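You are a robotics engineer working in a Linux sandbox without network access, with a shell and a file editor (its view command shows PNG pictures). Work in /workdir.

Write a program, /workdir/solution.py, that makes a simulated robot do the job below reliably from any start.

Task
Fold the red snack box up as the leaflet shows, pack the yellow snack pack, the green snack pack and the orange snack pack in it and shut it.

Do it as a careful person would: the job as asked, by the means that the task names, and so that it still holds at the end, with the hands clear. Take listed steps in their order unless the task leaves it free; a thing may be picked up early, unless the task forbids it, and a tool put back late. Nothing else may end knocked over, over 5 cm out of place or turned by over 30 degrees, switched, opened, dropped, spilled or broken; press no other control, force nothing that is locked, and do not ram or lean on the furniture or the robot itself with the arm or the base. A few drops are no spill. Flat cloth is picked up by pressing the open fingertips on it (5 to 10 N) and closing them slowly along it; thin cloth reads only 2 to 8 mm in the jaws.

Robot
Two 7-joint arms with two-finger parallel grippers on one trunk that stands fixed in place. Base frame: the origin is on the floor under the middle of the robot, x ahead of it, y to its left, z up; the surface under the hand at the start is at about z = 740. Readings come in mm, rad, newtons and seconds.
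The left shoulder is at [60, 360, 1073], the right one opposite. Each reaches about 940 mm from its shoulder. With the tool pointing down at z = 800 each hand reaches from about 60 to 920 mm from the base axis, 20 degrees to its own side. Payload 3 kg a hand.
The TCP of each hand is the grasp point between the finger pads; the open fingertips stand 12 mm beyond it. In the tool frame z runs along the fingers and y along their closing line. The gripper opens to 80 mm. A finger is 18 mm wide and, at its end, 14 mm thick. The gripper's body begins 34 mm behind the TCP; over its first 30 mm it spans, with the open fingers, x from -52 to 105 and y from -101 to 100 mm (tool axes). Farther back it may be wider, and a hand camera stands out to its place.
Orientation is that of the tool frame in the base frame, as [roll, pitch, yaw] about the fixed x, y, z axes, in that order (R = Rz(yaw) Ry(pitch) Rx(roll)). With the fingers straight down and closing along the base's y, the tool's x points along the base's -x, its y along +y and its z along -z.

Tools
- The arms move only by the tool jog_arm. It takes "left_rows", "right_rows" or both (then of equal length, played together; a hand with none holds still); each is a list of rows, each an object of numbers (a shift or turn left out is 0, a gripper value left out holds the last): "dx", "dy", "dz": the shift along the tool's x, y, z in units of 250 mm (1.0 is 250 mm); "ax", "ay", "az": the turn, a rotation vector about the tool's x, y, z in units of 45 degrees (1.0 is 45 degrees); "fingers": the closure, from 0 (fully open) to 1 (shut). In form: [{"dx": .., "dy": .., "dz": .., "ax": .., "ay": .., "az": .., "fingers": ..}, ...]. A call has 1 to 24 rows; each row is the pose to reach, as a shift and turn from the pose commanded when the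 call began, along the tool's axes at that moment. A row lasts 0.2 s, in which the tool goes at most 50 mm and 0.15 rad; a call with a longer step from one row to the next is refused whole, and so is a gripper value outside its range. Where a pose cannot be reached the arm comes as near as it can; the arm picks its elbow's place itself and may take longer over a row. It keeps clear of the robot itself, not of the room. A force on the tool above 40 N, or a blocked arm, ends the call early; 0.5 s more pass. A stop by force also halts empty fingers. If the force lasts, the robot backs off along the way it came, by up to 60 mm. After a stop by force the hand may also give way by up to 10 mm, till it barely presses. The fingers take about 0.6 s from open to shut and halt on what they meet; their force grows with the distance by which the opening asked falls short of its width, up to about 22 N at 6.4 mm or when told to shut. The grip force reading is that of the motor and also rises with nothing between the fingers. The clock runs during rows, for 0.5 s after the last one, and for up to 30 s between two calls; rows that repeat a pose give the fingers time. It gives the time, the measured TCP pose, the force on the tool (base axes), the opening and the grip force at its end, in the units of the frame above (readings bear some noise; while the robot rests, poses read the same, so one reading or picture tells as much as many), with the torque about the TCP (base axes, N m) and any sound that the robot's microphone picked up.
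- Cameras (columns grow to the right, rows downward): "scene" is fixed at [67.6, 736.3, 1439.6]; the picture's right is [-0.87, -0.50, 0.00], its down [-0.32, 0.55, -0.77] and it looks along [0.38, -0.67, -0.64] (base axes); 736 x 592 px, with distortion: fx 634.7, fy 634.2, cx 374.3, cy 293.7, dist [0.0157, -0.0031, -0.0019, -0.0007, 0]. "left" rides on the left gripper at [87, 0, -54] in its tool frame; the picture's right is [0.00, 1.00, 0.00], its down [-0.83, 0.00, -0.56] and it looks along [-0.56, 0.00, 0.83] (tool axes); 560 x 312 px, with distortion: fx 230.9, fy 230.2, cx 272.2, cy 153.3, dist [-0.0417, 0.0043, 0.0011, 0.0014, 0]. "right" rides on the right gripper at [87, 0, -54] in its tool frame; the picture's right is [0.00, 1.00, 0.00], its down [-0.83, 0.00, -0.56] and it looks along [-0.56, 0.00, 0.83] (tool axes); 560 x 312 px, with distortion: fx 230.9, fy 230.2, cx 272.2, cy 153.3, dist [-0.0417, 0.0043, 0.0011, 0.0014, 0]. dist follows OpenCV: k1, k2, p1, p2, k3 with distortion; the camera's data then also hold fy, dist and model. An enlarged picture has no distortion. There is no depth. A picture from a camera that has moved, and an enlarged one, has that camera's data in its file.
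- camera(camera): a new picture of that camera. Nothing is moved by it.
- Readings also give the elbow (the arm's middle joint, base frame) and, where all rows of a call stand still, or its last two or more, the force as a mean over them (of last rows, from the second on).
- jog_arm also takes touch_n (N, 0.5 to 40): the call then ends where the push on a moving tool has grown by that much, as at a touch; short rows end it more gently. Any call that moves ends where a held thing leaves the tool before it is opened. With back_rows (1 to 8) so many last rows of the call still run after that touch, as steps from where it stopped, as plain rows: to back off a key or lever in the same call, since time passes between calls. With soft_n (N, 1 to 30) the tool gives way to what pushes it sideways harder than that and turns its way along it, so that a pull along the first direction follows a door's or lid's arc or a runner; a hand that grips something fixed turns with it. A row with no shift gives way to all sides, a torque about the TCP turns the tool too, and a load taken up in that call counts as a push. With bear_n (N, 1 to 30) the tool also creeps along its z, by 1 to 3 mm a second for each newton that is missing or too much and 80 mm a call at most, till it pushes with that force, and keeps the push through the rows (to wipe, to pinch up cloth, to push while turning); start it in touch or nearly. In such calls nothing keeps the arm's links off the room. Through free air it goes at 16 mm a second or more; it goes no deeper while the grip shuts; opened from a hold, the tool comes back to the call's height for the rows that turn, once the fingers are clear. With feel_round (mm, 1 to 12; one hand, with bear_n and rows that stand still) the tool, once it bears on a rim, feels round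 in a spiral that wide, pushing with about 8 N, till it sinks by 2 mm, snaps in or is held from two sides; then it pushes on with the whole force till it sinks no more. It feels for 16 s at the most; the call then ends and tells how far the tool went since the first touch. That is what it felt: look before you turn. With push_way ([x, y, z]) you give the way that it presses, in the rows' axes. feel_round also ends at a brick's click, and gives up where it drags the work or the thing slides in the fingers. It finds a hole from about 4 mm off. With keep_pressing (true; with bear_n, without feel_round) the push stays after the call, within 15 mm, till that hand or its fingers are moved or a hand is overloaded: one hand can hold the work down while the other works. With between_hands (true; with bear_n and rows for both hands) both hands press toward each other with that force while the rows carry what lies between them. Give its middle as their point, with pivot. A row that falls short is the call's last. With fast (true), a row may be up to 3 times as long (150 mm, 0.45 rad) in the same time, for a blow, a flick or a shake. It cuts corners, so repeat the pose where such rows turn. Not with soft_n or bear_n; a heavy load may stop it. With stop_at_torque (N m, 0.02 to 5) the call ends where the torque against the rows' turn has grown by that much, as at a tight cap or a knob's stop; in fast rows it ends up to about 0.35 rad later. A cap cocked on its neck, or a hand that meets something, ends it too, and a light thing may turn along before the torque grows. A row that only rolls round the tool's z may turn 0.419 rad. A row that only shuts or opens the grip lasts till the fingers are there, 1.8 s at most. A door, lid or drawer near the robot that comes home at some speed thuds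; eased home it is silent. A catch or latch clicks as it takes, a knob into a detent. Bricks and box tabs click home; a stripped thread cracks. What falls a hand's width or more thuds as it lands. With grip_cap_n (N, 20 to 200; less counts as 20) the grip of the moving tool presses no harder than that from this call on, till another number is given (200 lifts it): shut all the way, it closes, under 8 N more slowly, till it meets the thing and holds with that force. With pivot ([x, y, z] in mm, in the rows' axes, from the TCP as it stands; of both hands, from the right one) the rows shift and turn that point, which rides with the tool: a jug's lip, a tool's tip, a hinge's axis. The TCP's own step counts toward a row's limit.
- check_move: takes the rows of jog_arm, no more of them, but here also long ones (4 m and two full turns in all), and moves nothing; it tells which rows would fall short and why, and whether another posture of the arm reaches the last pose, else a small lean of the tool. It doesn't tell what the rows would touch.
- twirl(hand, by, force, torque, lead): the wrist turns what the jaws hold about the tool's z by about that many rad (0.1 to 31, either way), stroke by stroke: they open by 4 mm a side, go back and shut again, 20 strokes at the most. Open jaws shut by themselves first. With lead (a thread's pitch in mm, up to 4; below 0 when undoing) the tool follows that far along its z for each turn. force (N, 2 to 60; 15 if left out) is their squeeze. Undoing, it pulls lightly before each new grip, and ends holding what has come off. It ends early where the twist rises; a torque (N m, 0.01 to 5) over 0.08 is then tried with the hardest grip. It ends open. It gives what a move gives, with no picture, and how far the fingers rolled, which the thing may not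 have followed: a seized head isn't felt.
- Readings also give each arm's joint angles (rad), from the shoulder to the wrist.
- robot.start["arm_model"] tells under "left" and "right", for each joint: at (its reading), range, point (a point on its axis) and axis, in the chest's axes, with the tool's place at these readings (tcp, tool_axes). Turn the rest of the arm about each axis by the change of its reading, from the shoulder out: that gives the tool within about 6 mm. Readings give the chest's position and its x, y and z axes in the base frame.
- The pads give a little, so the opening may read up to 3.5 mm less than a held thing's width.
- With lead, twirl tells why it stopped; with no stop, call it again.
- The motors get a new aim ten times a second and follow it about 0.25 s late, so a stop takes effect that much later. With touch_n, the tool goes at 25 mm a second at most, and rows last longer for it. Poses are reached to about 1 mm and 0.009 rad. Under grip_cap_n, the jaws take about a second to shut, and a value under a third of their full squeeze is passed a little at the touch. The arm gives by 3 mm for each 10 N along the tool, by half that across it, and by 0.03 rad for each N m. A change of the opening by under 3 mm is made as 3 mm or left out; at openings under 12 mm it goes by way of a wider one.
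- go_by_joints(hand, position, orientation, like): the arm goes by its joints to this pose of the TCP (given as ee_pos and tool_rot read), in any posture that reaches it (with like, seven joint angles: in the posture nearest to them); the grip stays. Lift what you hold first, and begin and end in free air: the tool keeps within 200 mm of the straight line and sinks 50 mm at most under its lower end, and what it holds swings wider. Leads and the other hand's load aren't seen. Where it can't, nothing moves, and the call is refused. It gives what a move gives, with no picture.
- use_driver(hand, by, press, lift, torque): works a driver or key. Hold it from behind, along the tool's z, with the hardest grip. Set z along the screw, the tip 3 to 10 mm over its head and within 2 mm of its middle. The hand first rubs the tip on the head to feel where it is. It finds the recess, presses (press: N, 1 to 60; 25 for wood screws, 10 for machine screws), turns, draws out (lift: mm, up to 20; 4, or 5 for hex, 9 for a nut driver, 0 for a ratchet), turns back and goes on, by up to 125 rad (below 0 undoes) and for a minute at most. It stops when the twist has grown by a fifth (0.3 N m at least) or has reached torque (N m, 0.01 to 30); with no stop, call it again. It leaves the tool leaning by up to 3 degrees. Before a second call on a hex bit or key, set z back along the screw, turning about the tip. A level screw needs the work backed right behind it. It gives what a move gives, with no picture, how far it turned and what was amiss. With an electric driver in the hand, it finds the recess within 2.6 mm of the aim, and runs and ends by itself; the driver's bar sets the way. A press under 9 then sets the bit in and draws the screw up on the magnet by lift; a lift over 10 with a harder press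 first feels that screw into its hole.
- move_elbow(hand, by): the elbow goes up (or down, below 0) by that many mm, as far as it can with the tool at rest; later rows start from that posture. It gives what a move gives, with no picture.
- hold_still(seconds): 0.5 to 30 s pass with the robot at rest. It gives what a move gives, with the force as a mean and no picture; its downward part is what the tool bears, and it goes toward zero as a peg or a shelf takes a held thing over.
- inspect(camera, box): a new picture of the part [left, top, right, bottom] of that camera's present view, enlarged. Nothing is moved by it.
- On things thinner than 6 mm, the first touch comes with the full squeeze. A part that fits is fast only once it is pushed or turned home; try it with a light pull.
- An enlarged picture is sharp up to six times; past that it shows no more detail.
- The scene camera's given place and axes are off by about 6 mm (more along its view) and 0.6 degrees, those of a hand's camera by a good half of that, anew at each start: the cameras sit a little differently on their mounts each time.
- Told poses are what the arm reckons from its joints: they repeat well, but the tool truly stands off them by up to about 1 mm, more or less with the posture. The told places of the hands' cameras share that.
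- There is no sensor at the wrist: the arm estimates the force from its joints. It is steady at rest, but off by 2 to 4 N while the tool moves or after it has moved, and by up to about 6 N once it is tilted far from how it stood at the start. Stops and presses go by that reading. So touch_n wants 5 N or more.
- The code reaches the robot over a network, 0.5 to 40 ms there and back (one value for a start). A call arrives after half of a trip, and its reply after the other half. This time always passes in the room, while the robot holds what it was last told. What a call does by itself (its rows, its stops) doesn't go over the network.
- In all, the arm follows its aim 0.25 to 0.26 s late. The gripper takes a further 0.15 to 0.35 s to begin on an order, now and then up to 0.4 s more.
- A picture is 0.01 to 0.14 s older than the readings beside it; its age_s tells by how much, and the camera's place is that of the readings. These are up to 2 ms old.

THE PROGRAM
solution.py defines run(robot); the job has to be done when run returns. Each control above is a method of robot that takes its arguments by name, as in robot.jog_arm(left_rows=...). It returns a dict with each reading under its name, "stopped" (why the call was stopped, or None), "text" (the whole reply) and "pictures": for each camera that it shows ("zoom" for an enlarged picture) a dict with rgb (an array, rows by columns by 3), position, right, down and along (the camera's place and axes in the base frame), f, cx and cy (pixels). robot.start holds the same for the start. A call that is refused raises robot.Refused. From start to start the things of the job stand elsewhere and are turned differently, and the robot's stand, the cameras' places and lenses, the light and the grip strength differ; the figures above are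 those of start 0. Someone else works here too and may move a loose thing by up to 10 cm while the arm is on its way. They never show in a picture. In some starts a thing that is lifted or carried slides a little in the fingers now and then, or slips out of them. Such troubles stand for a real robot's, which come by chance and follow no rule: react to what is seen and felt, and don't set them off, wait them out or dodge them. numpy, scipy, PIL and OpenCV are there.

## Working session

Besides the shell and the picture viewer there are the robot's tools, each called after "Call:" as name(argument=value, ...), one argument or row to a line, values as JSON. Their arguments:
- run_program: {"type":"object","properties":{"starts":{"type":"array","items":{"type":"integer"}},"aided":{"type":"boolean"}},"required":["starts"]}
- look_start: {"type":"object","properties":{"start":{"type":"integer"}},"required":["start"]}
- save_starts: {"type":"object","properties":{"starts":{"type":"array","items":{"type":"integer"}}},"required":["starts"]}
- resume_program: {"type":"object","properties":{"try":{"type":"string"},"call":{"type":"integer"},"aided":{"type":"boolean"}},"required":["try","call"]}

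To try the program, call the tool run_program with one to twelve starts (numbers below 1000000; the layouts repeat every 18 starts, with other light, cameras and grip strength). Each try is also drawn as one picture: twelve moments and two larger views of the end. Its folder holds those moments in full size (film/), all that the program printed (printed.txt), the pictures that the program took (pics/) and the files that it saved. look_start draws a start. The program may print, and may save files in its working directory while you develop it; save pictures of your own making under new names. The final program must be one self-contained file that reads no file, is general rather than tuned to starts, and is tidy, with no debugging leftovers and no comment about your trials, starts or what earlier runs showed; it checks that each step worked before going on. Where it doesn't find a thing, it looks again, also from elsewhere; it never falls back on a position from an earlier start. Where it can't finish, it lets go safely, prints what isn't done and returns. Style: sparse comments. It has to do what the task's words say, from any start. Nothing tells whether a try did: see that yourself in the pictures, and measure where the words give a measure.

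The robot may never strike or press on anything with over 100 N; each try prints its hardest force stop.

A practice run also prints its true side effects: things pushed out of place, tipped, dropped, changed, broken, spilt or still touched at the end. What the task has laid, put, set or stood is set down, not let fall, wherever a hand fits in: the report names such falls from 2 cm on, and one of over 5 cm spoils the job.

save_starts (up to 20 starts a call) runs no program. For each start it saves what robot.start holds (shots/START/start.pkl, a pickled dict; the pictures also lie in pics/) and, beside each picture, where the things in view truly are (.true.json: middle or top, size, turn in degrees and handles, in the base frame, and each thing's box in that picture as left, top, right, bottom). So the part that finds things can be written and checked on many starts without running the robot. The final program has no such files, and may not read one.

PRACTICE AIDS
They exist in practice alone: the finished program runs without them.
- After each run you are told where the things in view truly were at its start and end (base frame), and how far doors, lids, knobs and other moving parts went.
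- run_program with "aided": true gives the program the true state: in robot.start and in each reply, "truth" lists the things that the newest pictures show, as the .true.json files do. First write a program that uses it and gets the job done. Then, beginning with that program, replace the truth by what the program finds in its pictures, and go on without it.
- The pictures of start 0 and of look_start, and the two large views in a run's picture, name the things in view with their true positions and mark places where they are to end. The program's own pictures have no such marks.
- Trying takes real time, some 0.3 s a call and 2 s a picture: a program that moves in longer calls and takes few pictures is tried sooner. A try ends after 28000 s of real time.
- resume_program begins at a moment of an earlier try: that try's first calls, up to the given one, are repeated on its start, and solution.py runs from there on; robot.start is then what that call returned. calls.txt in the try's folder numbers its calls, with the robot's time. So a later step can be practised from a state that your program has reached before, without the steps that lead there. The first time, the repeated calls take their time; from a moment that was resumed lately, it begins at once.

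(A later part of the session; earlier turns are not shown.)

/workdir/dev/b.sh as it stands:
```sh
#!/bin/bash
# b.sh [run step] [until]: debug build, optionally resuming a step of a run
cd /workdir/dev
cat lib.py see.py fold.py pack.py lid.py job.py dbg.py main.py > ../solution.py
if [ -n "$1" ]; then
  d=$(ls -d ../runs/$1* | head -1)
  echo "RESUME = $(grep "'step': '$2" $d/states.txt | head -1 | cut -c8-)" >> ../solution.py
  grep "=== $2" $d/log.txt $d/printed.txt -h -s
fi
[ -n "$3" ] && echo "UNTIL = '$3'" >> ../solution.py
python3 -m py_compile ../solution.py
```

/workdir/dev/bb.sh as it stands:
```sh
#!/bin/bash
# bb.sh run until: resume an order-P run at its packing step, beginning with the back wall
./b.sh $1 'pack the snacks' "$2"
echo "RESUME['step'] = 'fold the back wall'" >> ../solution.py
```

```bash
cd /workdir/dev && cat lib.py fold.py pack.py
```

```text
"""Folds the snack box, packs it and shuts it.

Places on the box are (u, v, z) in mm from the middle of its base: u away from the robot,
v towards the lid, z up from the board. Angles are in degrees.
"""
from contextlib import suppress

import cv2
import numpy as np
from scipy.ndimage import map_coordinates
from scipy.optimize import least_squares
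from scipy.spatial.transform import Rotation as Rot

Z = np.array([0.0, 0.0, 1.0])
DOWN = np.diag([-1.0, 1.0, -1.0])
HANDS = ("left", "right")
MID_YAW = {"left": -80.0, "right": 80.0}
SHOULDER = {"left": (60, 360), "right": (60, -360)}
TIP = np.array([0.0, 0.0, 12.0])
HOLD_N = 20


def vec(*a):
    return np.array(a, float)


def turn(axis, deg):
    axis = np.asarray(axis, float)
    return Rot.from_rotvec(axis / np.linalg.norm(axis) * np.radians(deg)).as_matrix()


def cs(deg):
    return np.cos(np.radians(deg)), np.sin(np.radians(deg))


def wrap(deg, mid=0.0, period=360.0):
    return (deg - mid + period / 2) % period - period / 2 + mid


def attitude(yaw, lean=(0, 0)):
    """Fingers down, turned by yaw, the wrist leaning by `lean` degrees towards x and y."""
    return Rot.from_rotvec(np.radians([-lean[1], lean[0], 0])).as_matrix() @ turn(Z, yaw) @ DOWN


def yaw_lean(R, hand):
    up = -R[:, 2]
    s = np.hypot(up[0], up[1])
    lean = up[:2] / max(s, 1e-9) * np.degrees(np.arctan2(s, up[2]))
    M = Rot.from_rotvec(np.radians([lean[1], -lean[0], 0])).as_matrix() @ R @ DOWN
    return vec(wrap(np.degrees(np.arctan2(M[1, 0], M[0, 0])), MID_YAW[hand]), *lean)


def apart(a, b):
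    return np.linalg.norm(a[0] - b[0]) + 100 * np.linalg.norm(a[1] - b[1])


class Frame:
    """A level frame in the room."""

    def __init__(self, origin, yaw):
        self.o, self.yaw, self.R = np.array(origin, float), float(yaw), turn(Z, yaw)

    def world(self, p):
        return self.o + np.asarray(p, float) @ self.R.T

    def local(self, p):
        return (np.asarray(p, float) - self.o) @ self.R

    def sub(self, origin, yaw):
        return Frame(self.world(origin), self.yaw + yaw)

    def pose(self, p, yaw=0, lean=(0, 0), gap=None, tip=TIP):
        """The tool pose that puts the tool's point `tip` at p."""
        R = self.R @ attitude(yaw, lean)
        return self.world(p) - R @ np.asarray(tip, float), R, gap


ROOM = Frame((0, 0, 0), 0)
PARK = {"left": ROOM.pose((430, 510, 1000), -60), "right": ROOM.pose((440, -360, 1000), 60)}


class Trouble(Exception):
    """A step that did not go as it should."""


class Bot:
    """Moves the hands through poses (place, turn, gap between the fingers)."""

    def __init__(self, robot):
        self.robot = robot
        self.now = dict(robot.start)
        self.cmd = {h: self.pose(h) for h in HANDS}
        self.mounts = {h: np.zeros(6) for h in HANDS}
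        self.holder = None
        self.clicked = False

    def call(self, tool, **args):
        try:
            self.now.update(getattr(self.robot, tool)(**args))
        except self.robot.Refused as why:
            raise Trouble(f"{tool} was refused: {why}") from None
        self.clicked |= "click" in self.now["text"].partition("heard")[2]

    def pose(self, h):
        return np.array(self.now[h + "_ee_pos"], float), Rot.from_euler("xyz", self.now[h + "_tool_rot"]).as_matrix()

    def point(self, h, tip=TIP):
        p, R = self.pose(h)
        return p + R @ np.asarray(tip, float)

    def opening(self, h):
        return self.now[h + "_opening"]

    def sync(self, h):
        self.cmd[h] = self.pose(h)

    def rows(self, h, poses):
        p0, R0 = self.cmd[h]
        out = []
        for p, R, gap in poses:
            shift = R0.T @ (p - p0) / 250
            spin = Rot.from_matrix(R0.T @ R).as_rotvec() / (np.pi / 4)
            row = dict(zip(("dx", "dy", "dz", "ax", "ay", "az"), map(float, (*shift, *spin))))
            if gap is not None:
                row["fingers"] = float(np.clip(1 - gap / 80, 0, 1))
            out.append(row)
        return out

    def path(self, h, way, step):
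        p0, R0 = self.cmd[h]
        a0 = yaw_lean(R0, h)
        out = []
        for p, R, gap in way:
            a = yaw_lean(R, h)
            n = int(max(1, np.ceil(np.linalg.norm(p - p0) / step), np.ceil(np.linalg.norm(a - a0) / 7.5)))
            for k in np.arange(1, n + 1) / n:
                ak = a0 + (a - a0) * k
                out.append((p0 + (p - p0) * k, attitude(ak[0], ak[1:]), gap))
            p0, a0 = p, a
        return out

    def go(self, ways, step=40.0, carry=False, **opts):
        """Plays each hand's way; tells whether a touch ended it."""
        paths = {h: self.path(h, w, step) for h, w in ways.items()}
        n = max(len(v) for v in paths.values())
        paths = {h: v + [v[-1]] * (n - len(v)) for h, v in paths.items()}
        holder = None if self.holder in ways else self.holder
        i = jolts = 0
        while i < n:
            part = {h: v[i:i + 24] for h, v in paths.items()}
            self.call("jog_arm", **{h + "_rows": self.rows(h, v) for h, v in part.items()}, **opts)
            self.trace(part, opts)
            stop = self.now["stopped"] or ""
            if not stop and "out of reach" not in self.now["text"]:
                self.cmd.update({h: v[-1][:2] for h, v in part.items()})
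                i += 24
                continue
            for h in paths:
                self.sync(h)
            if holder and "limit" in stop:
                # Any stop by force ends the push of the hand that holds the card down.
                self.bear(holder, HOLD_N, keep_pressing=True)
            lost, jolted = "held thing left" in stop, "limit" in stop and f"({holder} hand)" in stop
            jolts += jolted
            if lost and not carry or jolted and jolts <= 3:
                i += max(1, min(int(np.argmin([apart(pose, self.cmd[h]) for pose in v])) for h, v in part.items()))
            elif stop and "touch_n" in opts and not (lost or jolted):
                return True
            else:
                raise Trouble(stop or "out of reach")
        return False

    def move(self, h, way, step=40.0, **opts):
        return self.go({h: way}, step, **opts)

    def shifted(self, h, by=0, gap=None):
        return self.cmd[h][0] + np.asarray(by, float), self.cmd[h][1], gap

    def shift(self, h, by, step=40.0, gap=None, **opts):
        return self.move(h, [self.shifted(h, by, gap)], step, **opts)

    def grip(self, h, gap):
        self.move(h, [self.shifted(h, gap=gap)] * 3)
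        return self.opening(h)

    def ease_grip(self, h, force):
        """Lessens the squeeze of shut fingers."""
        full = max(self.now[h + "_grasp_force"], force)
        self.grip(h, self.opening(h) - 6.4 * force / full)

    def touch(self, h, depth, force=6):
        return self.shift(h, -depth * Z, 1.0, touch_n=force)

    def bear(self, h, force, rows=5, **opts):
        self.move(h, [self.shifted(h)] * rows, bear_n=force, push_way=list(self.cmd[h][1].T @ -Z), **opts)

    def release(self, h, height=70):
        """Lifts a hand off what it bears on; bearing has moved its commanded pose."""
        if h == self.holder:
            self.holder = None
        self.move(h, [self.shifted(h, 12 * Z), self.shifted(h, height * Z)])
        self.sync(h)

    def wait(self, seconds):
        self.call("hold_still", seconds=seconds)

    def swing(self, h, pose, out=0.0):
        """Goes by the joints, to a posture with the elbow over the line from the shoulder to the wrist,
        or leaning `out` (rad): that turns the bulge of the forearm away from the other arm."""
        p, R, _ = pose
        x, y = (p - 210 * R[:, 2])[:2] - SHOULDER[h]
        sense = -1 if h == "left" else 1
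        bearing = np.arctan2(y, x)
        like = vec(sense * bearing, 0.2, 0, 2.3, 0, 0.7, sense * (bearing - np.radians(yaw_lean(R, h)[0])))
        if out:
            twist = np.interp(np.hypot(x, y), (330, 450, 600), (2.1, 1.5, 0.8))
            like += (-twist, out - 0.2, twist, 0.2, -1.3 * out, 0, 0.9 * out)
        orientation = Rot.from_matrix(R).as_euler("xyz")
        self.call("go_by_joints", hand=h, position=list(p), orientation=list(orientation), like=list(like))
        self.sync(h)

    def fly(self, h, pose, out=0.0):
        """Goes to a pose high over the table and opens the fingers."""
        if apart(self.cmd[h], pose) > 10:
            p = self.cmd[h][0]
            if p[2] < 890:
                onward = vec(*(pose[0] - p)[:2] / 3, 930 - p[2])
                self.move(h, [self.shifted(h, max(0, 850 - p[2]) * Z), self.shifted(h, onward)])
            self.swing(h, pose, out)
            if self.opening(h) < 78:
                self.grip(h, 80)

    def park(self, h):
        self.fly(h, PARK[h])

    def look(self, h):
        self.call("camera", camera=h)
        return View(h, self.now["pictures"][h], self.pose(h), self.opening(h), self.mounts[h])


# ---------------------------------------------------------------- folding

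CORNER = vec(-9, -14, 12)
SQUARE = {"left": -90, "right": 90}
FRONT_U = -12


def land(b, h, pose):
    """Sets the fingertips on the card."""
    p, R, gap = pose
    b.move(h, [(p + 70 * Z, R, gap), (p + 7 * Z, R, gap)])
    if not b.touch(h, 16, 7):
        raise Trouble("no card under the fingers")


def hold(b, h, pose, out=0.0):
    b.fly(h, (pose[0] + 140 * Z, *pose[1:]), out)
    land(b, h, pose)
    b.bear(h, HOLD_N, keep_pressing=True)
    b.holder = h


def hold_lid(b, F):
    hold(b, "left", F.pose((0, 290, 3), -90, (0, 18), 80))


def feel_board(b, F):
    """The height of the board under the blank."""
    land(b, "left", F.pose((0, 0, 3), gap=80))
    level = b.point("left")[2] - 3; st(b, "landed %.1f" % level, "left")
    b.release("left")
    return level


def drag_blank(b, way):
    """Draws the blank through the frames in `way`."""
    land(b, "left", way[0].pose((0, 30, 3), gap=80))
    b.bear("left", 15)
    z = way[0].local(b.cmd["left"][0])[2] - TIP[2]
    b.move("left", [G.pose((0, 30, z)) for G in way], 6, bear_n=15); st(b, "dragged", "left")
    b.release("left")


def fold_panel(b, h, H, width, top, side=0):
    """Folds a panel to `top` and lets it spring back. H lies on its hinge, with x away from the panel."""
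    spin = 90 if top > 130 else 0

    def at(x, z, a=0, most=20):
        yaw, lean = 90 - spin * np.interp(a, (55, 115), (0, 1)), np.interp(a, (22, 50), (0, most))
        return H.pose((x, 9, z), yaw, (-lean, side), 0, CORNER)

    def arc(a):
        c, s = cs(a)
        back = np.interp(a, (20, 45, 70, 90, 130), (-4, -2, 1.5, 1.5, 0))
        m, n = cs(np.interp(a, (22, 50, 70, 180), (90, 70, 70, 180)))
        return at(-width * c + 9 * m - back * n, max(floor + 2, 1.5 + width * s - 9 * n - back * m), a)

    b.move(h, [at(-width - 8, 70), at(-width - 8, 6)])
    b.touch(h, 10)
    floor = H.local(b.point(h, CORNER))[2]
    # Friction lifts the edge; it stays high enough for the finger to get under it.
    b.move(h, [at(-width - 6, floor + 0.3), at(5 - width, floor + 0.3)], 2.5); st(b, "in z0=%.1f" % floor, h, H, CORNER)
    angles = (3, 6, 10, 15, 20, 26, 32, 38, 44, 50, 56)
    b.move(h, [at((5 - width) * cs(a)[0], floor + (width - 5) * cs(a)[1]) for a in angles]); st(b, "up", h, H, CORNER)
    b.move(h, [at(-width - 8, 0.75 * width), at(-width - 8, floor + 2)], 12); st(b, "out")
    b.move(h, [arc(a) for a in range(18, 56, 5)], 5); st(b, "53", h, H, CORNER)
    b.move(h, [arc(58 + (top - 58) * cs(a)[1]) for a in range(0, 91, 3)]); st(b, "top", h, H, CORNER)
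    b.wait(3 if spin else 2); st(b, "held", h, H, CORNER)
    if spin:
        away = [at(-14, 42, 115, 12), at(-18, 100, 115, np.interp(H.o[0], (320, 460), (6, 16)))]
        b.move(h, [arc(a) for a in np.linspace(top, 115, 5)] + away, 12); st(b, "rest")
    else:
        b.move(h, [arc(a) for a in np.linspace(top, 70, 6)] + [at(-36, 30, 70), at(-50, 70, 70)], 12); st(b, "rest")


def fold_lengthwise(b, F, su, v, hinge, width, top=168):
    """Stands up a side or a wing, while the other hand holds the card down across from it."""
    out = np.interp(F.world((0, v, 0))[1], (130, 240), (0.5, 0.25))
    if su < 0:
        h = "right"
        hold(b, "left", F.pose((hinge - 37, v, 5), -180, (20, 0), 80), out=out)
        b.move(h, [F.pose((-hinge - width - 30, v - 60, 110), 90, gap=0)])
    else:
        h = "left"
        b.fly(h, F.pose((140, v + 110, 130), -90), out)
        hold(b, "right", F.pose((41 - hinge, v, 5), 0, (-15, 0), 80))
    fold_panel(b, h, F.sub((su * hinge, v, 0), 90 + su * 90), width, top)
    b.release(b.holder)


def fold_ear(b, h, F, su, sv, start, top=160):
    """Turns the ear at the corner su, sv inwards between the finger pads."""
    def at(a, gap, z=25.5):
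        r = np.interp(a, (60, 120), (40, 52 if sv < 0 else 49))
        along = vec(-su * cs(a)[1], sv * cs(a)[0])
        lean = vec(2 if su > 0 else np.interp(a, (30, 80), (4, -2)), 0)
        if h == "right" and sv > 0:
            lean -= along * np.interp(a, (40, 90), (7, 0))
        return F.pose((*(vec(su * (86.5 + z / 30), sv * 88.4) + r * along), z), SQUARE[h] + su * sv * a, lean, gap)

    start, gap = (max(start, -12), 76) if start < 30 else (start, 30)
    b.move(h, [at(start, gap, 75), at(start, gap)], 20)
    b.grip(h, 6)
    b.move(h, [at(a, 6) for a in np.linspace(start, top, 27)]); st(b, "ear top", h, F)
    b.wait(4); st(b, "held", h, F)
    b.move(h, [at(a, 6) for a in np.linspace(top, 100, 10)])
    b.move(h, [at(100, 36)])
    b.move(h, [at(100, 36, 85)]); st(b, "ear rest")


def square_side(b, h, F, su):
    def at(u, z):
        return F.pose((su * (u + 14), 50 if h == "left" else -20, z), SQUARE[h], gap=0)

    b.move(h, [at(106, 85), at(106, 38), at(85.5, 38)], 15); st(b, "nudge", h, F)
    b.move(h, [at(106, 38), at(106, 90)], 25); st(b, "nudged")


def fold_ears(b, h, F, corners):
    ready = F.pose((corners[0][0] * 100, corners[0][1] * 130, 130), SQUARE[h], gap=40)
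    if h == "right":
        hold_lid(b, F)
        b.move(h, [ready])
    else:
        b.fly(h, ready, out=0.3)
        hold(b, "right", F.pose((0, -170, 3), 90, (0, -15), 80))
    for su, sv, start in corners:
        fold_ear(b, h, F, su, sv, start)
        if sv > 0:
            square_side(b, h, F, su)
    b.release(b.holder)


def roll_front(b, F):
    """Lifts the front wall and rolls the inner wall over the ears."""
    h = "right"

    def outer(v, z, lean=0, gap=0):
        return F.pose((FRONT_U, v, z), 0, (0, lean), gap, (0, gap / 2 + 14, 12))

    def arc(a, r, gap=0):
        return outer(-91.3 - r * cs(a)[0], floor + r * cs(a)[1], -min(30, a), gap)

    b.move(h, [outer(-202, 110), outer(-202, 32)])
    if b.move(h, [outer(-202, 6)], 4, touch_n=8):
        raise Trouble("something lies right before the blank")
    b.touch(h, 12)
    floor = F.local(b.point(h))[2]
    # As with the sides, friction lifts the edge till it stays high enough to get under.
    b.move(h, [outer(-200, floor + 0.3), outer(-190, floor + 0.1)], 2.5); st(b, "in z0=%.1f" % floor, h, F)
    angles = (2, 4, 7, 10, 14, 18, 22, 26, 30, 35, 40, 44, 48, 52, 52)
    b.move(h, [arc(a, np.interp(a, (0, 25, 35, 52), (98.7, 99.5, 98, 88))) for a in angles]); st(b, "52", h, F)
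    b.move(h, [outer(-205, 45, -20), outer(-205, 8)], 12); st(b, "out", h, F)
    b.move(h, [outer(-193, 11, -10), outer(-183, 21, -20), outer(-171, 34, -25), outer(-164, 43, -27)], 4); st(b, "under", h, F)
    b.move(h, [arc(a, 84) for a in range(35, 56, 5)]); st(b, "55", h, F)
    b.move(h, [b.shifted(h, gap=60)] * 2)
    b.move(h, [arc(a, 83, 60) for a in (76, 80, 85, 90)]); st(b, "90", h, F)
    for v, z, gap in ((-80, 80, 60), (-69, 74, 60), (-62, 67, 50), (-56, 62, 43), (-50, 58, 38)):
        b.move(h, [outer(v, z, -30, gap)], 7); st(b, "roll", h, F)


def catch_front(b, F):
    """Takes up a front wall that isn't locked but has its inner wall already rolled."""
    def at(a, r, lean=35, gap=50):
        return F.pose((FRONT_U, -92.8 - r * cs(a)[0], r * cs(a)[1]), 0, (0, -lean), gap, (0, -gap / 2, 12))

    b.move("right", [at(65, 130), at(50, 75)])
    b.move("right", [at(42, 40)], 5); st(b, "behind", "right", F)
    b.move("right", [at(a, 38, 35 - (a - 45) / 6, 50 - (a - 45) / 5) for a in range(45, 91, 5)]); st(b, "caught", "right", F)


def tuck_front(b, F):
    """Brings the inner wall down, pinches it upright and presses its tabs home with the palm."""
    h = "right"
    for z, lean, gap in ((30, 27, 38), (26, 22, 38), (20, 14, 34), (13, 8, 31), (6, 0, 31), (9, 0, 31)):
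        b.move(h, [F.pose((FRONT_U, -92.8, z), 0, (0, -lean), gap, (0, -gap / 2, 12))], 4); st(b, "down%d" % z, h, F)
    # The pinch jerks the card sideways, so the hand that holds it down only hovers from here on.
    b.shift("left", (0.3 * HOLD_N + 3) * Z); st(b, "hover", "left", F)
    for _ in range(6):
        # Rocking takes the tabs' weight off the base.
        v = -94 + max(b.opening(h) - 6, 9) / 2
        b.move(h, [F.pose((FRONT_U, v, 10), 0, (0, -lean), 0) for lean in (0, 0, 0, 2, 4, 6, 8, 10, 10, 6, 3, 0, 0)]); st(b, "pinch", h, F)
        if b.opening(h) < 10.2:
            break
    if not 6 < b.opening(h) < 10.2:
        raise Trouble("the inner wall isn't upright between the fingers")
    if not b.clicked:
        b.move(h, [F.pose((FRONT_U, -89.5, 9.5))])
        b.ease_grip(h, 15); st(b, "eased %.0f" % b.now["right_grasp_force"])
        for force in (19, 29):
            b.bear(h, force, 10); st(b, "palm", h, F)
            if b.clicked:
                break
        b.shift(h, force / 3 * Z)
    b.grip(h, 60)
    b.release(h, 80)


def fold_front(b, F, rolled):
    b.clicked = False
    hold(b, "left", F.pose((15, 130, 3), -180, gap=80), out=0.45)
    (catch_front if rolled else roll_front)(b, F)
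    tuck_front(b, F)
    b.release("left", 100); st(b, "released")


def seat_front(b, F):
    h = "right"
    b.park("left")
    for u in (-46, 46):
        b.move(h, [F.pose((u, -83, z), 90, gap=0) for z in (100, 58)])
        b.touch(h, 10, 7)
        b.bear(h, 15, 8); st(b, "seat", h, F)
        b.release(h, 50)


def crease_flap(b, F, top=130):
    b.move("left", [F.pose((20, 420, 120), 0, (12, 0), 0)])
    hold(b, "right", F.pose((0, 172, 3), 90, (0, -10), 50, (9, 0, 12)))
    fold_panel(b, "left", F.sub((1, 313.8, 0), -90), 39.2, top, 12)
    b.release("right", 110)


def pinch_front(b, F, u=0):
    b.move("right", [F.pose((u, -88, z), gap=22) for z in (110, 60)])
    b.move("right", [F.pose((u, -88, 26), gap=22)], 15)
    if not 5 < b.grip("right", 0) < 13:
        raise Trouble("the front wall isn't between the fingers")


def free_front(b):
    b.grip("right", 20)
    b.move("right", [b.shifted("right", z * Z, gap) for z, gap in ((8, 20), (8, 80), (8, 80), (8, 80), (40, 80))])


def draw_tray(b, F, G):
    b.park("left")
    pinch_front(b, F); st(b, "pinched %.1f" % b.opening("right"), "right", F)
    b.move("right", [G.pose((0, -88, 26.3))], 15)
    free_front(b); st(b, "drawn")


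# ---------------------------------------------------------------- packing

PACK_RIM = np.insert(beads(mirrored([(60, -21), (60, 21)])), 2, 0, axis=1)
# The tray's walls, thickened by the slant of the fingers; the back is open between the ears.
TRAY_RIM = np.array([(u, v, 0) for half in (76, 87, 98)
                     for u, v in beads(mirrored([(half, -half - 1), (half, half + 1)])) if v < 0 or abs(u) > 27])


def plan_grip(P, obstacles):
    """The fingers' room, the place along the pack, as near its middle as they have room, and their gap."""
    x, y, _ = P.local(obstacles).T
    grips = [(0, 72)] + [(at, 54) for at in (0, -16, 16, -32, 32, -48, 48)]
    rooms = [min(5, np.maximum(np.abs(x - at) - 9, np.abs(y) - gap / 2 - 14).min()) for at, gap in grips]
    return max(rooms), *grips[np.argmax(rooms)]


def grip_pack(b, P, offset, gap, floor):
    """Reaches down to just over `floor`; tells whether the pack is held."""
    h = "right"

    def over(z):
        return P.pose((offset, 0, z), wrap(P.yaw, 90, 180) - P.yaw, gap=gap)

    b.move(h, [over(90), over(55)], 30)
    if b.move(h, [over(9)], 4, touch_n=8) or b.touch(h, 6.5 - floor, 8):
        b.shift(h, 4 * Z)
    st(b, "down", h, P)
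    if P.local(b.point(h))[2] < 34 and 39.3 < b.grip(h, 38) < 46:
        st(b, "grip %.1f %.0fN" % (b.opening(h), b.now["right_grasp_force"]), h, P)
        return True
    b.grip(h, gap)
    b.shift(h, 70 * Z)
    return False


def draw_pack(b, P, side, F):
    """Draws a pack sideways with the fingertips on its top; one that stands on edge falls flat."""
    h = "right"
    hold_lid(b, F)
    b.move(h, [P.pose((0, 3 * side, z), wrap(P.yaw + 90, 90, 180) - P.yaw, gap=0) for z in (110, 80)])
    if b.touch(h, 74):
        st(b, "on top", h, P)
        b.move(h, [b.shifted(h, 40 * side * P.R[:, 1])], 4, bear_n=5); st(b, "drawn", h, P)
    b.release(h)
    b.release("left")


def carry_pack(b, P, offset, F, v):
    """Sets the pack, taken at P, down across the tray at v."""
    h, yaw = "right", wrap(P.yaw, 90, 180)
    end = 180 * round(yaw / 180)
    u = offset * cs(end + P.yaw - yaw)[0]
    way = [P.pose((offset, 0, 72), yaw - P.yaw)] + [F.pose((u, v, z), end) for z in (72, 30)]
    try:
        b.move(h, way, 25, carry=True); st(b, "over %.1f" % b.opening(h), h, F)
    finally:
        if b.opening(h) > 39.3:
            b.touch(h, F.local(b.point(h))[2] - 2); st(b, "set", h, F)
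    b.grip(h, 50)
    b.shift(h, 70 * Z, 20)


def push_pack(b, F, v, goal):
    """Pushes the pack at v towards the front wall."""
    def at(v, z):
        return F.pose((0, v + 35, z), gap=0)

    b.move("right", [at(v + 7, 110), at(v + 7, 30)])
    if b.move("right", [at(v + 7, 10)], 3, touch_n=8):
        raise Trouble("no room behind the pack")
    b.move("right", [at(goal, 10), at(goal + 5, 10)], 8); st(b, "pushed", "right", F)
    b.shift("right", 80 * Z)
```

```bash
cd /workdir/dev && cat dbg.py main.py fin.py
```

```text
SHORT = {"left side": "nS", "right side": "fS", "left front ear": "nFE", "right front ear": "fFE", "left back ear": "nBE", "right back ear": "fBE",
         "front wall": "FW", "wall top": "WT", "inner wall": "IW", "back wall": "BW", "lid": "LID", "left lid wing": "nW", "right lid wing": "fW", "lid flap": "FL"}


import builtins
def print(*a, **k):
    if "file" in k: return builtins.print(*a, **k)
    with open("log.txt", "a") as f: builtins.print(*a, file=f)
    t = " ".join(map(str, a))
    if t.startswith(("Stopped", "The hands", "FAIL", "end t")) or "limit" in t and t.startswith("   !") or (": " in t[:45] and not t.startswith((" ", "{"))): builtins.print(t[:150])


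def _trace(self, part, opts):
    self.ncall = getattr(self, "ncall", 0) + 1
    t = self.now["text"]
    head = t[:t.find("t: ")].strip() if not t.startswith("t: ") else ""
    tail = [l for l in t.split("\n") if not l.startswith(("t:", "left_", "right_", "chest", "left joints", "right joints"))]
    msg = " ".join(l for l in tail if not l.startswith("stops so far"))
    if "bear_n" in opts and not self.now["stopped"]: msg = t[t.find("heard"):].split("\n")[0] if "heard" in t else ""
    if "held thing left" in msg and len(msg) < 125: msg = "(left tool)"
    E = self.__dict__.setdefault("E", {})
    with open("joints.txt", "a") as f:
        for h in part: f.write("%.1f %s %s\n" % (self.now["t"], h, " ".join("%.3f" % x for x in (*self.now[h + "_joint angles"], *self.now[h + "_elbow"], *self.pose(h)[0], *yaw_lean(self.pose(h)[1], h)))))
    for h in HANDS:
        e = np.array(self.now[h + "_elbow"]); p = self.pose(h)[0]
        sh = vec(60, 360 if h == "left" else -360, 1073); w = p - 210 * self.pose(h)[1][:, 2]
        ax = (w - sh) / np.linalg.norm(w - sh); r = e - sh - ax * ((e - sh) @ ax); up = Z - ax * ax[2]
        sw = np.degrees(np.arctan2(np.cross(up, r) @ ax, up @ r)) * (-1 if h == "left" else 1)
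        if abs(sw) > 40 and abs(sw - E.get(h, 0)) > 10:
            print("   elbow t=%.0f %s swing %.0f at %s" % (self.now["t"], h, sw, e.round())); E[h] = sw
    if "heard" in t: print("   HEARD", t[t.find("heard"):].split("\n")[0]); msg = msg.replace("heard", "")
    if "passed its limit" in msg: msg = msg[:msg.find("(the read")] + " L%s R%s" % (self.force("left"), self.force("right"))
    if msg and msg != "(left tool)" and "click" not in msg and not ("touch_n" in opts and "as much as was asked" in msg and len(msg) < 175):
        print("   ! t=%.1f" % self.now["t"], msg[:260])
    for h, v in part.items():
        e = self.pose(h)[0] - v[-1][0]
        if not self.now["stopped"] and np.linalg.norm(e) > 16:
            print("   ! t=%.1f" % self.now["t"], h, "off by", e, "F", self.force(h))
Bot.trace = _trace


def truth(b):
    T = b.__dict__.setdefault("T", {})
    b.fresh = set()
    for t in b.now.get("truth") or []:
        n = t["name"].replace("red snack box ", "").replace("order box ", "").replace("red snack ", "").replace(" snack pack", "")
        T[n] = t; b.fresh.add(n)
    return T


def true_frame(b):
    t = truth(b)["box"]
    return Frame((t["centre"][0], t["centre"][1], 752), t["yaw"])


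GAPS = True
def st(b, tag, h=None, F=None, tip=TIP):
    T = truth(b); L0 = b.__dict__.setdefault('L0', {})
    s = "%s t=%.0f" % (tag, b.now["t"])
    if h:
        s += " %s F%s" % ((F or ROOM).local(b.point(h, tip)), b.force(h))
        if GAPS: s += " gap %.1f/%.0fN" % (b.opening(h), b.now[h + "_grasp_force"])
    if "box" in T:
        s += " box %d,%d,%d y%d t%d" % (*T["box"]["centre"], T["box"]["yaw"], T["box"]["tilt"])
    s += " " + " ".join("%s=%.0f" % (SHORT[n], T[n]["now"]) for n in SHORT if n in b.fresh and (abs(T[n]["now"] - L0.get(n, 0)) > 1.5 or tag == "end"))
    L0.update({n: T[n]["now"] for n in SHORT if n in b.fresh and abs(T[n]["now"] - L0.get(n, 0)) > 1.5})
    if "lid" in b.fresh and "back wall" not in b.fresh and "box" in T:
        p = true_frame(b).local(T["lid"]["centre"]); L = T["lid"]["now"]
        s += " bw~%.0f" % (np.degrees(np.arctan2(p[2] - 1.5, p[1] - 91.8) - np.arctan2(86.5 * cs(L)[1], 49 + 86.5 * cs(L)[0])))
    print(s)


def snap(b, at=None, size=200, cam="scene"):
    if at is None:
        b.now.update(b.robot.camera(camera=cam))
        return b.now["pictures"][cam]
    if not hasattr(b, "scene"):
        b.scene = b.robot.start.get("pictures", {}).get("scene") or snap(b)
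    c = b.scene
    d = np.asarray(at, float) - c["position"]
    z = d @ c["along"]
    u, v = c["cx"] + c["f"] * (d @ c["right"]) / z, c["cy"] + c["f"] * (d @ c["down"]) / z
    r = c["f"] * size / z
    box = [max(0, u - r), max(0, v - 0.8 * r), min(736, u + r), min(592, v + 0.8 * r)]
    b.now.update(b.robot.inspect(camera="scene", box=[int(x) for x in box]))
    return b.now["pictures"]["zoom"]


from scipy.spatial import cKDTree


def _box(x, y, z, s=7):
    g = [np.linspace(a, c, max(2, int((c - a) / s) + 1)) for a, c in (x, y, z)]
    P = np.stack(np.meshgrid(*g, indexing="ij"), -1)
    m = np.ones(P.shape[:3], bool); m[1:-1, 1:-1, 1:-1] = False
    return P[m]


_a = np.radians(np.arange(0, 360, 10))
_BODY = np.vstack([_box((-30, 30), (-101, 101), (-100, -34)), _box((-52, -30), (-25, 25), (-100, -34)), _box((30, 115), (-22, 22), (-90, -45))] +
                  [np.c_[55 * np.cos(_a), 55 * np.sin(_a), np.full(36, z)] for z in range(-270, -100, 10)])


def hand_points(p, R, gap):
    f = [_box((-9, 9), sorted((s * gap / 2, s * (gap / 2 + w))), z, 5) for s in (-1, 1) for w, z in ((14, (-8, 12)), (25, (-34, -20)))]
    return p + np.vstack([_BODY] + f) @ R.T


def _clear(self, part):
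    worst = (1e9, 0)
    n = len(next(iter(part.values())))
    for k in sorted(set(range(0, n, 3)) | {n - 1}):
        P = []
        for h in HANDS:
            p, R, g = part[h][k] if h in part else (*self.pose(h), None)
            P.append((p, R, self.now[h + "_opening"] if g is None else g))
        if np.linalg.norm(P[0][0] - P[1][0]) > 400: continue
        d = cKDTree(hand_points(*P[0])).query(hand_points(*P[1]), distance_upper_bound=40)[0].min()
        worst = min(worst, (d, k))
    if worst[0] < 6: print("   HANDS %.0f mm apart, row %d, t=%.1f" % (*worst, self.now["t"]))


def _trace2(self, part, opts):
    _trace(self, part, opts); _clear(self, part)
Bot.trace = _trace2


def tag(b, name):
    pass


np.set_printoptions(precision=1, suppress=True)
Bot.force = lambda self, h: np.array(self.now[h + "_ft_force"], float)
_call = Bot.call
def _call2(self, tool, **a):
    self.n = getattr(self, "n", 0) + 1
    _call(self, tool, **a); truth(self)
Bot.call = _call2
import pickle, copy
LOG = []
_look = Bot.look
def _look2(self, h):
    v = _look(self, h)
    LOG.append(dict(hand=h, cam=v.c, pose=self.pose(h), gap=self.opening(h), mount=self.mounts[h].copy(), truth=copy.deepcopy(truth(self)), n=self.n, stage=getattr(self, "stage", "")))
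    return v
Bot.look = _look2
NAMES = {n.replace("left", "near").replace("right", "far").replace("lid wing", "wing").replace("lid flap", "flap").replace("front wall", "front").replace("wall top", "rim").replace("inner wall", "inner").replace("back wall", "back"): n for n in SHORT}


def seen(job, view, state, share, panels):
    b = job.b; T = truth(b)
    LOG[-1].update(before=dict(job.box), state=dict(state), share=share, panels=panels)
    s = "SEE#%d %s share %.2f at %.1f %.1f %.1f" % (len(LOG) - 1, view.hand[0], share, state["x"], state["y"], state["yaw"])
    if "box" in T:
        s += " err %.1f %.1f %.1f" % (state["x"] - T["box"]["centre"][0], state["y"] - T["box"]["centre"][1], state["yaw"] - T["box"]["yaw"])
    print(s, " ".join("%s=%.0f(%s)" % (SHORT[NAMES[n]], state[n], "%.0f" % T[NAMES[n]]["now"] if NAMES[n] in T else "?") for n in panels))


def rep(job, what):
    T = truth(job.b)
    if what == "board":
        t = T.get("board"); print("board", job.board.o, job.board.yaw, t and (t["centre"], t["yaw"]))
    elif what == "ears":
        print("EARS", " ".join("%s=%.0f(%.0f)" % (SHORT[NAMES[n]], job.box[n], T[NAMES[n]]["now"] if NAMES[n] in T else -999) for n in EARS.values()))
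    else:
        print("PACKS#%d" % (len(LOG) - 1), " | ".join("%s %s" % (n[0], job.F.local(P.o)[:2].round()) + (" err %s %.0f" % ((P.o - T[n]["centre"])[:2].round(), wrap(P.yaw - T[n]["yaw"], 0, 180)) if n in T else "") for n, P in job.packs.items()))


def fail(job):
    st(job.b, "FAIL call %d" % job.b.n); snap(job.b, job.F.world((0, 50, 40)), 260)


def mark(job, name):
    b = job.b; b.stage = name
    print("=== %s call %d t=%.0f" % (name, getattr(b, "n", 0), b.now["t"]))
    print("#STATE", repr(dict(step=name, box={k: round(float(v), 2) for k, v in job.box.items()}, mounts={h: m.round(3).tolist() for h, m in b.mounts.items()},
                          board=job.board and (job.board.o.round(1).tolist(), job.board.yaw), packs={n: (P.o.round(1).tolist(), round(P.yaw, 1)) for n, P in job.packs.items()})), file=open("states.txt", "a"))


RESUME = None
def resume(job, steps):
    if RESUME:
        job.box = dict(RESUME["box"]); job.board = Frame(*RESUME["board"]); job.packs = {n: Frame(*p) for n, p in RESUME["packs"].items()}
        for h in HANDS: job.b.mounts[h][:] = RESUME["mounts"][h]
        steps = steps[[n for n, _ in steps].index(RESUME["step"]):]
    if PRE: steps = [("pre", lambda: PRE(job))] + steps
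    return steps[:[n for n, _ in steps].index(UNTIL) + 1] if UNTIL else steps
UNTIL = PRE = None


def finish(job):
    snap(job.b, job.F.world((0, 0, 30)), 170); st(job.b, "end")
    pickle.dump(LOG, open("views.pkl", "wb"))


FAULTS = []
_st = st
def st(b, tag, *a):
    _st(b, tag, *a)
    if FAULTS and tag.startswith(FAULTS[0]):
        raise Trouble("injected at " + FAULTS.pop(0))


def tp(job):
    T = truth(job.b)
    print("   true", " | ".join("%s %s y%d t%d" % (n[0], job.F.local(T[n]["centre"]).round(), T[n]["yaw"], T[n]["tilt"]) for n in PACKS if n in T))


DROPS = []
_carry = carry_pack
def carry_pack(b, P, offset, F, v):
    drop = DROPS and DROPS.pop(0)
    if drop:
        b.move("right", [b.shifted("right", 70 * Z), F.pose((*drop[:2], 72), drop[2])], 25)
        b.grip("right", 60)
        raise Trouble("injected drop at %s" % (drop,))
    _carry(b, P, offset, F, v)


def tp2(b, F):
    T = truth(b)
    print("      ", " | ".join("%s %s" % (SHORT[n], F.local(T[n]["centre"])[1:].round()) for n in ("back wall", "lid", "lid flap") if n in b.fresh))

_inner = run
def run(robot):
    try: _inner(robot)
    except Exception:
        pickle.dump(LOG, open("views.pkl", "wb")); raise
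"""Builds the final solution.py without the debug calls."""
import re, ast, sys
src = "".join(open(f).read() for f in "lib.py see.py fold.py pack.py lid.py job.py".split())
DBG = r"(?:tp2|snap|st|seen|rep|tp|fail|mark|finish)\(|print\(\"goal\"|print\(\"offset\"|print\(self\.b\.mounts|self\.trace\(|steps = resume\("
out = []
for line in src.split("\n"):
    if re.match(r"\s*(%s)" % DBG, line):
        continue
    line = re.sub(r"; (%s).*$" % DBG, "", line)
    out.append(line)
text = "\n".join(out).rstrip("\n") + "\n"
ast.parse(text)
open(sys.argv[1] if len(sys.argv) > 1 else "../solution.py", "w").write(text)
tree = ast.parse(text)
defined = {n.name for n in ast.walk(tree) if isinstance(n, (ast.FunctionDef, ast.ClassDef))} | {n.id for n in ast.walk(tree) if isinstance(n, ast.Name) and isinstance(n.ctx, ast.Store)}
defined |= {a.arg for n in ast.walk(tree) if isinstance(n, ast.arguments) for a in n.args + n.kwonlyargs + [x for x in (n.vararg, n.kwarg) if x]}
defined |= {(a.asname or a.name) for n in ast.walk(tree) if isinstance(n, (ast.Import, ast.ImportFrom)) for a in n.names}
defined |= {n.name for n in ast.walk(tree) if isinstance(n, ast.ExceptHandler) and n.name}
used = {n.id for n in ast.walk(tree) if isinstance(n, ast.Name) and isinstance(n.ctx, ast.Load)} | {n.attr for n in ast.walk(tree) if isinstance(n, ast.Attribute)}
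import builtins
print("unused:", sorted(defined - used - {"_", "run", "__init__"}))
print("undefined:", sorted({n.id for n in ast.walk(tree) if isinstance(n, ast.Name)} - defined - set(dir(builtins))))
for f in ast.walk(tree):
    if isinstance(f, ast.FunctionDef):
        loads = {n.id for n in ast.walk(f) if isinstance(n, ast.Name) and isinstance(n.ctx, ast.Load)}
        stores = {n.id for n in ast.walk(f) if isinstance(n, ast.Name) and isinstance(n.ctx, ast.Store)} | {a.arg for a in f.args.args}
        if stores - loads - {"_", "self"}: print("  unused in", f.name, stores - loads - {"_", "self"})
lines = text.split("\n")
print(len(lines), "lines;", sum(len(l) > 120 for l in lines), "over 120;", sum(len(l) > 130 for l in lines), "over 130; semicolons:", [i + 1 for i, l in enumerate(lines) if "; " in l and '"""' not in l and "#" not in l])
063: starts 2,3,6,7 shut OK (2: final look failed); 1: box not found at start; 5: push pack out of reach. to fix: see log.txt of 063
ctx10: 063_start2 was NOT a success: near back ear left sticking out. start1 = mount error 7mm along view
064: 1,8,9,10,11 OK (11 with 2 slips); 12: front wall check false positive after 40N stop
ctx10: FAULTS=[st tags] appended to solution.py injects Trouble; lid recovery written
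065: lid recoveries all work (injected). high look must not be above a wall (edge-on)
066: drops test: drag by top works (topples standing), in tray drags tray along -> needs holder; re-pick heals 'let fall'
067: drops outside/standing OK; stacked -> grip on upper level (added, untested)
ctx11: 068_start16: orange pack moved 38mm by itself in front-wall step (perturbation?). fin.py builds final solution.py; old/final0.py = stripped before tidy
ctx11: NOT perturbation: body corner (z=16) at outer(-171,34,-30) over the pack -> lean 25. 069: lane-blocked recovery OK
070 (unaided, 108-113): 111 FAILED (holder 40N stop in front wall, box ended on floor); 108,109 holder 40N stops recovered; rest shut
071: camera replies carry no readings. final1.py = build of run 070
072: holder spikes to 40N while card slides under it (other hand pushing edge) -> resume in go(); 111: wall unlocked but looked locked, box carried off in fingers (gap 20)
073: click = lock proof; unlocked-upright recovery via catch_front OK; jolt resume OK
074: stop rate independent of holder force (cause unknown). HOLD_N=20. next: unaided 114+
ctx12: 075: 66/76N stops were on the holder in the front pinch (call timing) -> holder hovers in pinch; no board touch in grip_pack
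```

View /workdir/dev/leaflet.png

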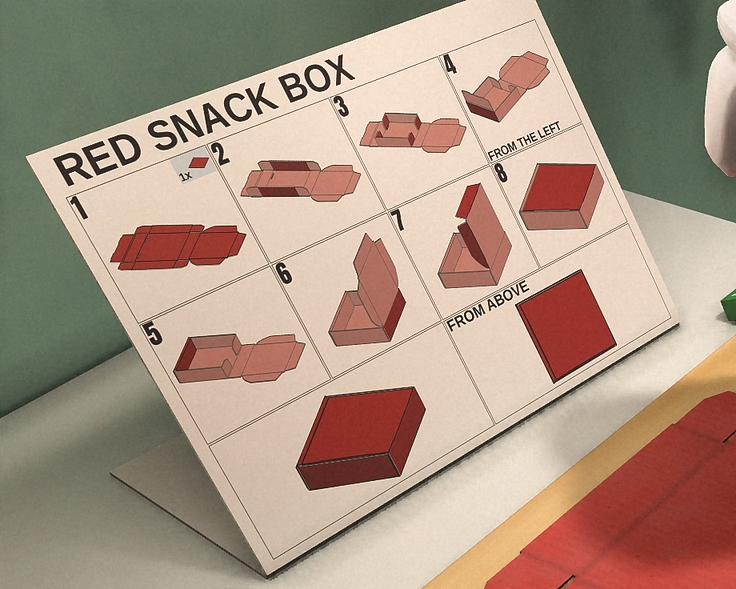

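```bash
cd /workdir/dev && ./bb.sh 076_start1 'fold the back wall' && tail -3 ../solution.py | cut -c1-400
```

```text
=== pack the snacks call 206 t=432
RESUME = {'step': 'pack the snacks', 'box': {'x': 394.64, 'y': 144.12, 'z': 752.5, 'yaw': -1.42, 'near side': 92.81, 'near front ear': 89.0, 'near back ear': 89.0, 'far side': 90.54, 'far front ear': 89.0, 'far back ear': 89.0, 'front': 88.53, 'rim': 88.72, 'inner': 90.02}, 'mounts': {'left': [4.136, 0.817, -6.579, -0.096, 0.086, -0.152], 'right': [-0.096, -1.059, -3.751, -0.249, -0.291, 0.484]}, 
UNTIL = 'fold the back wall'
RESUME['step'] = 'fold the back wall'
```

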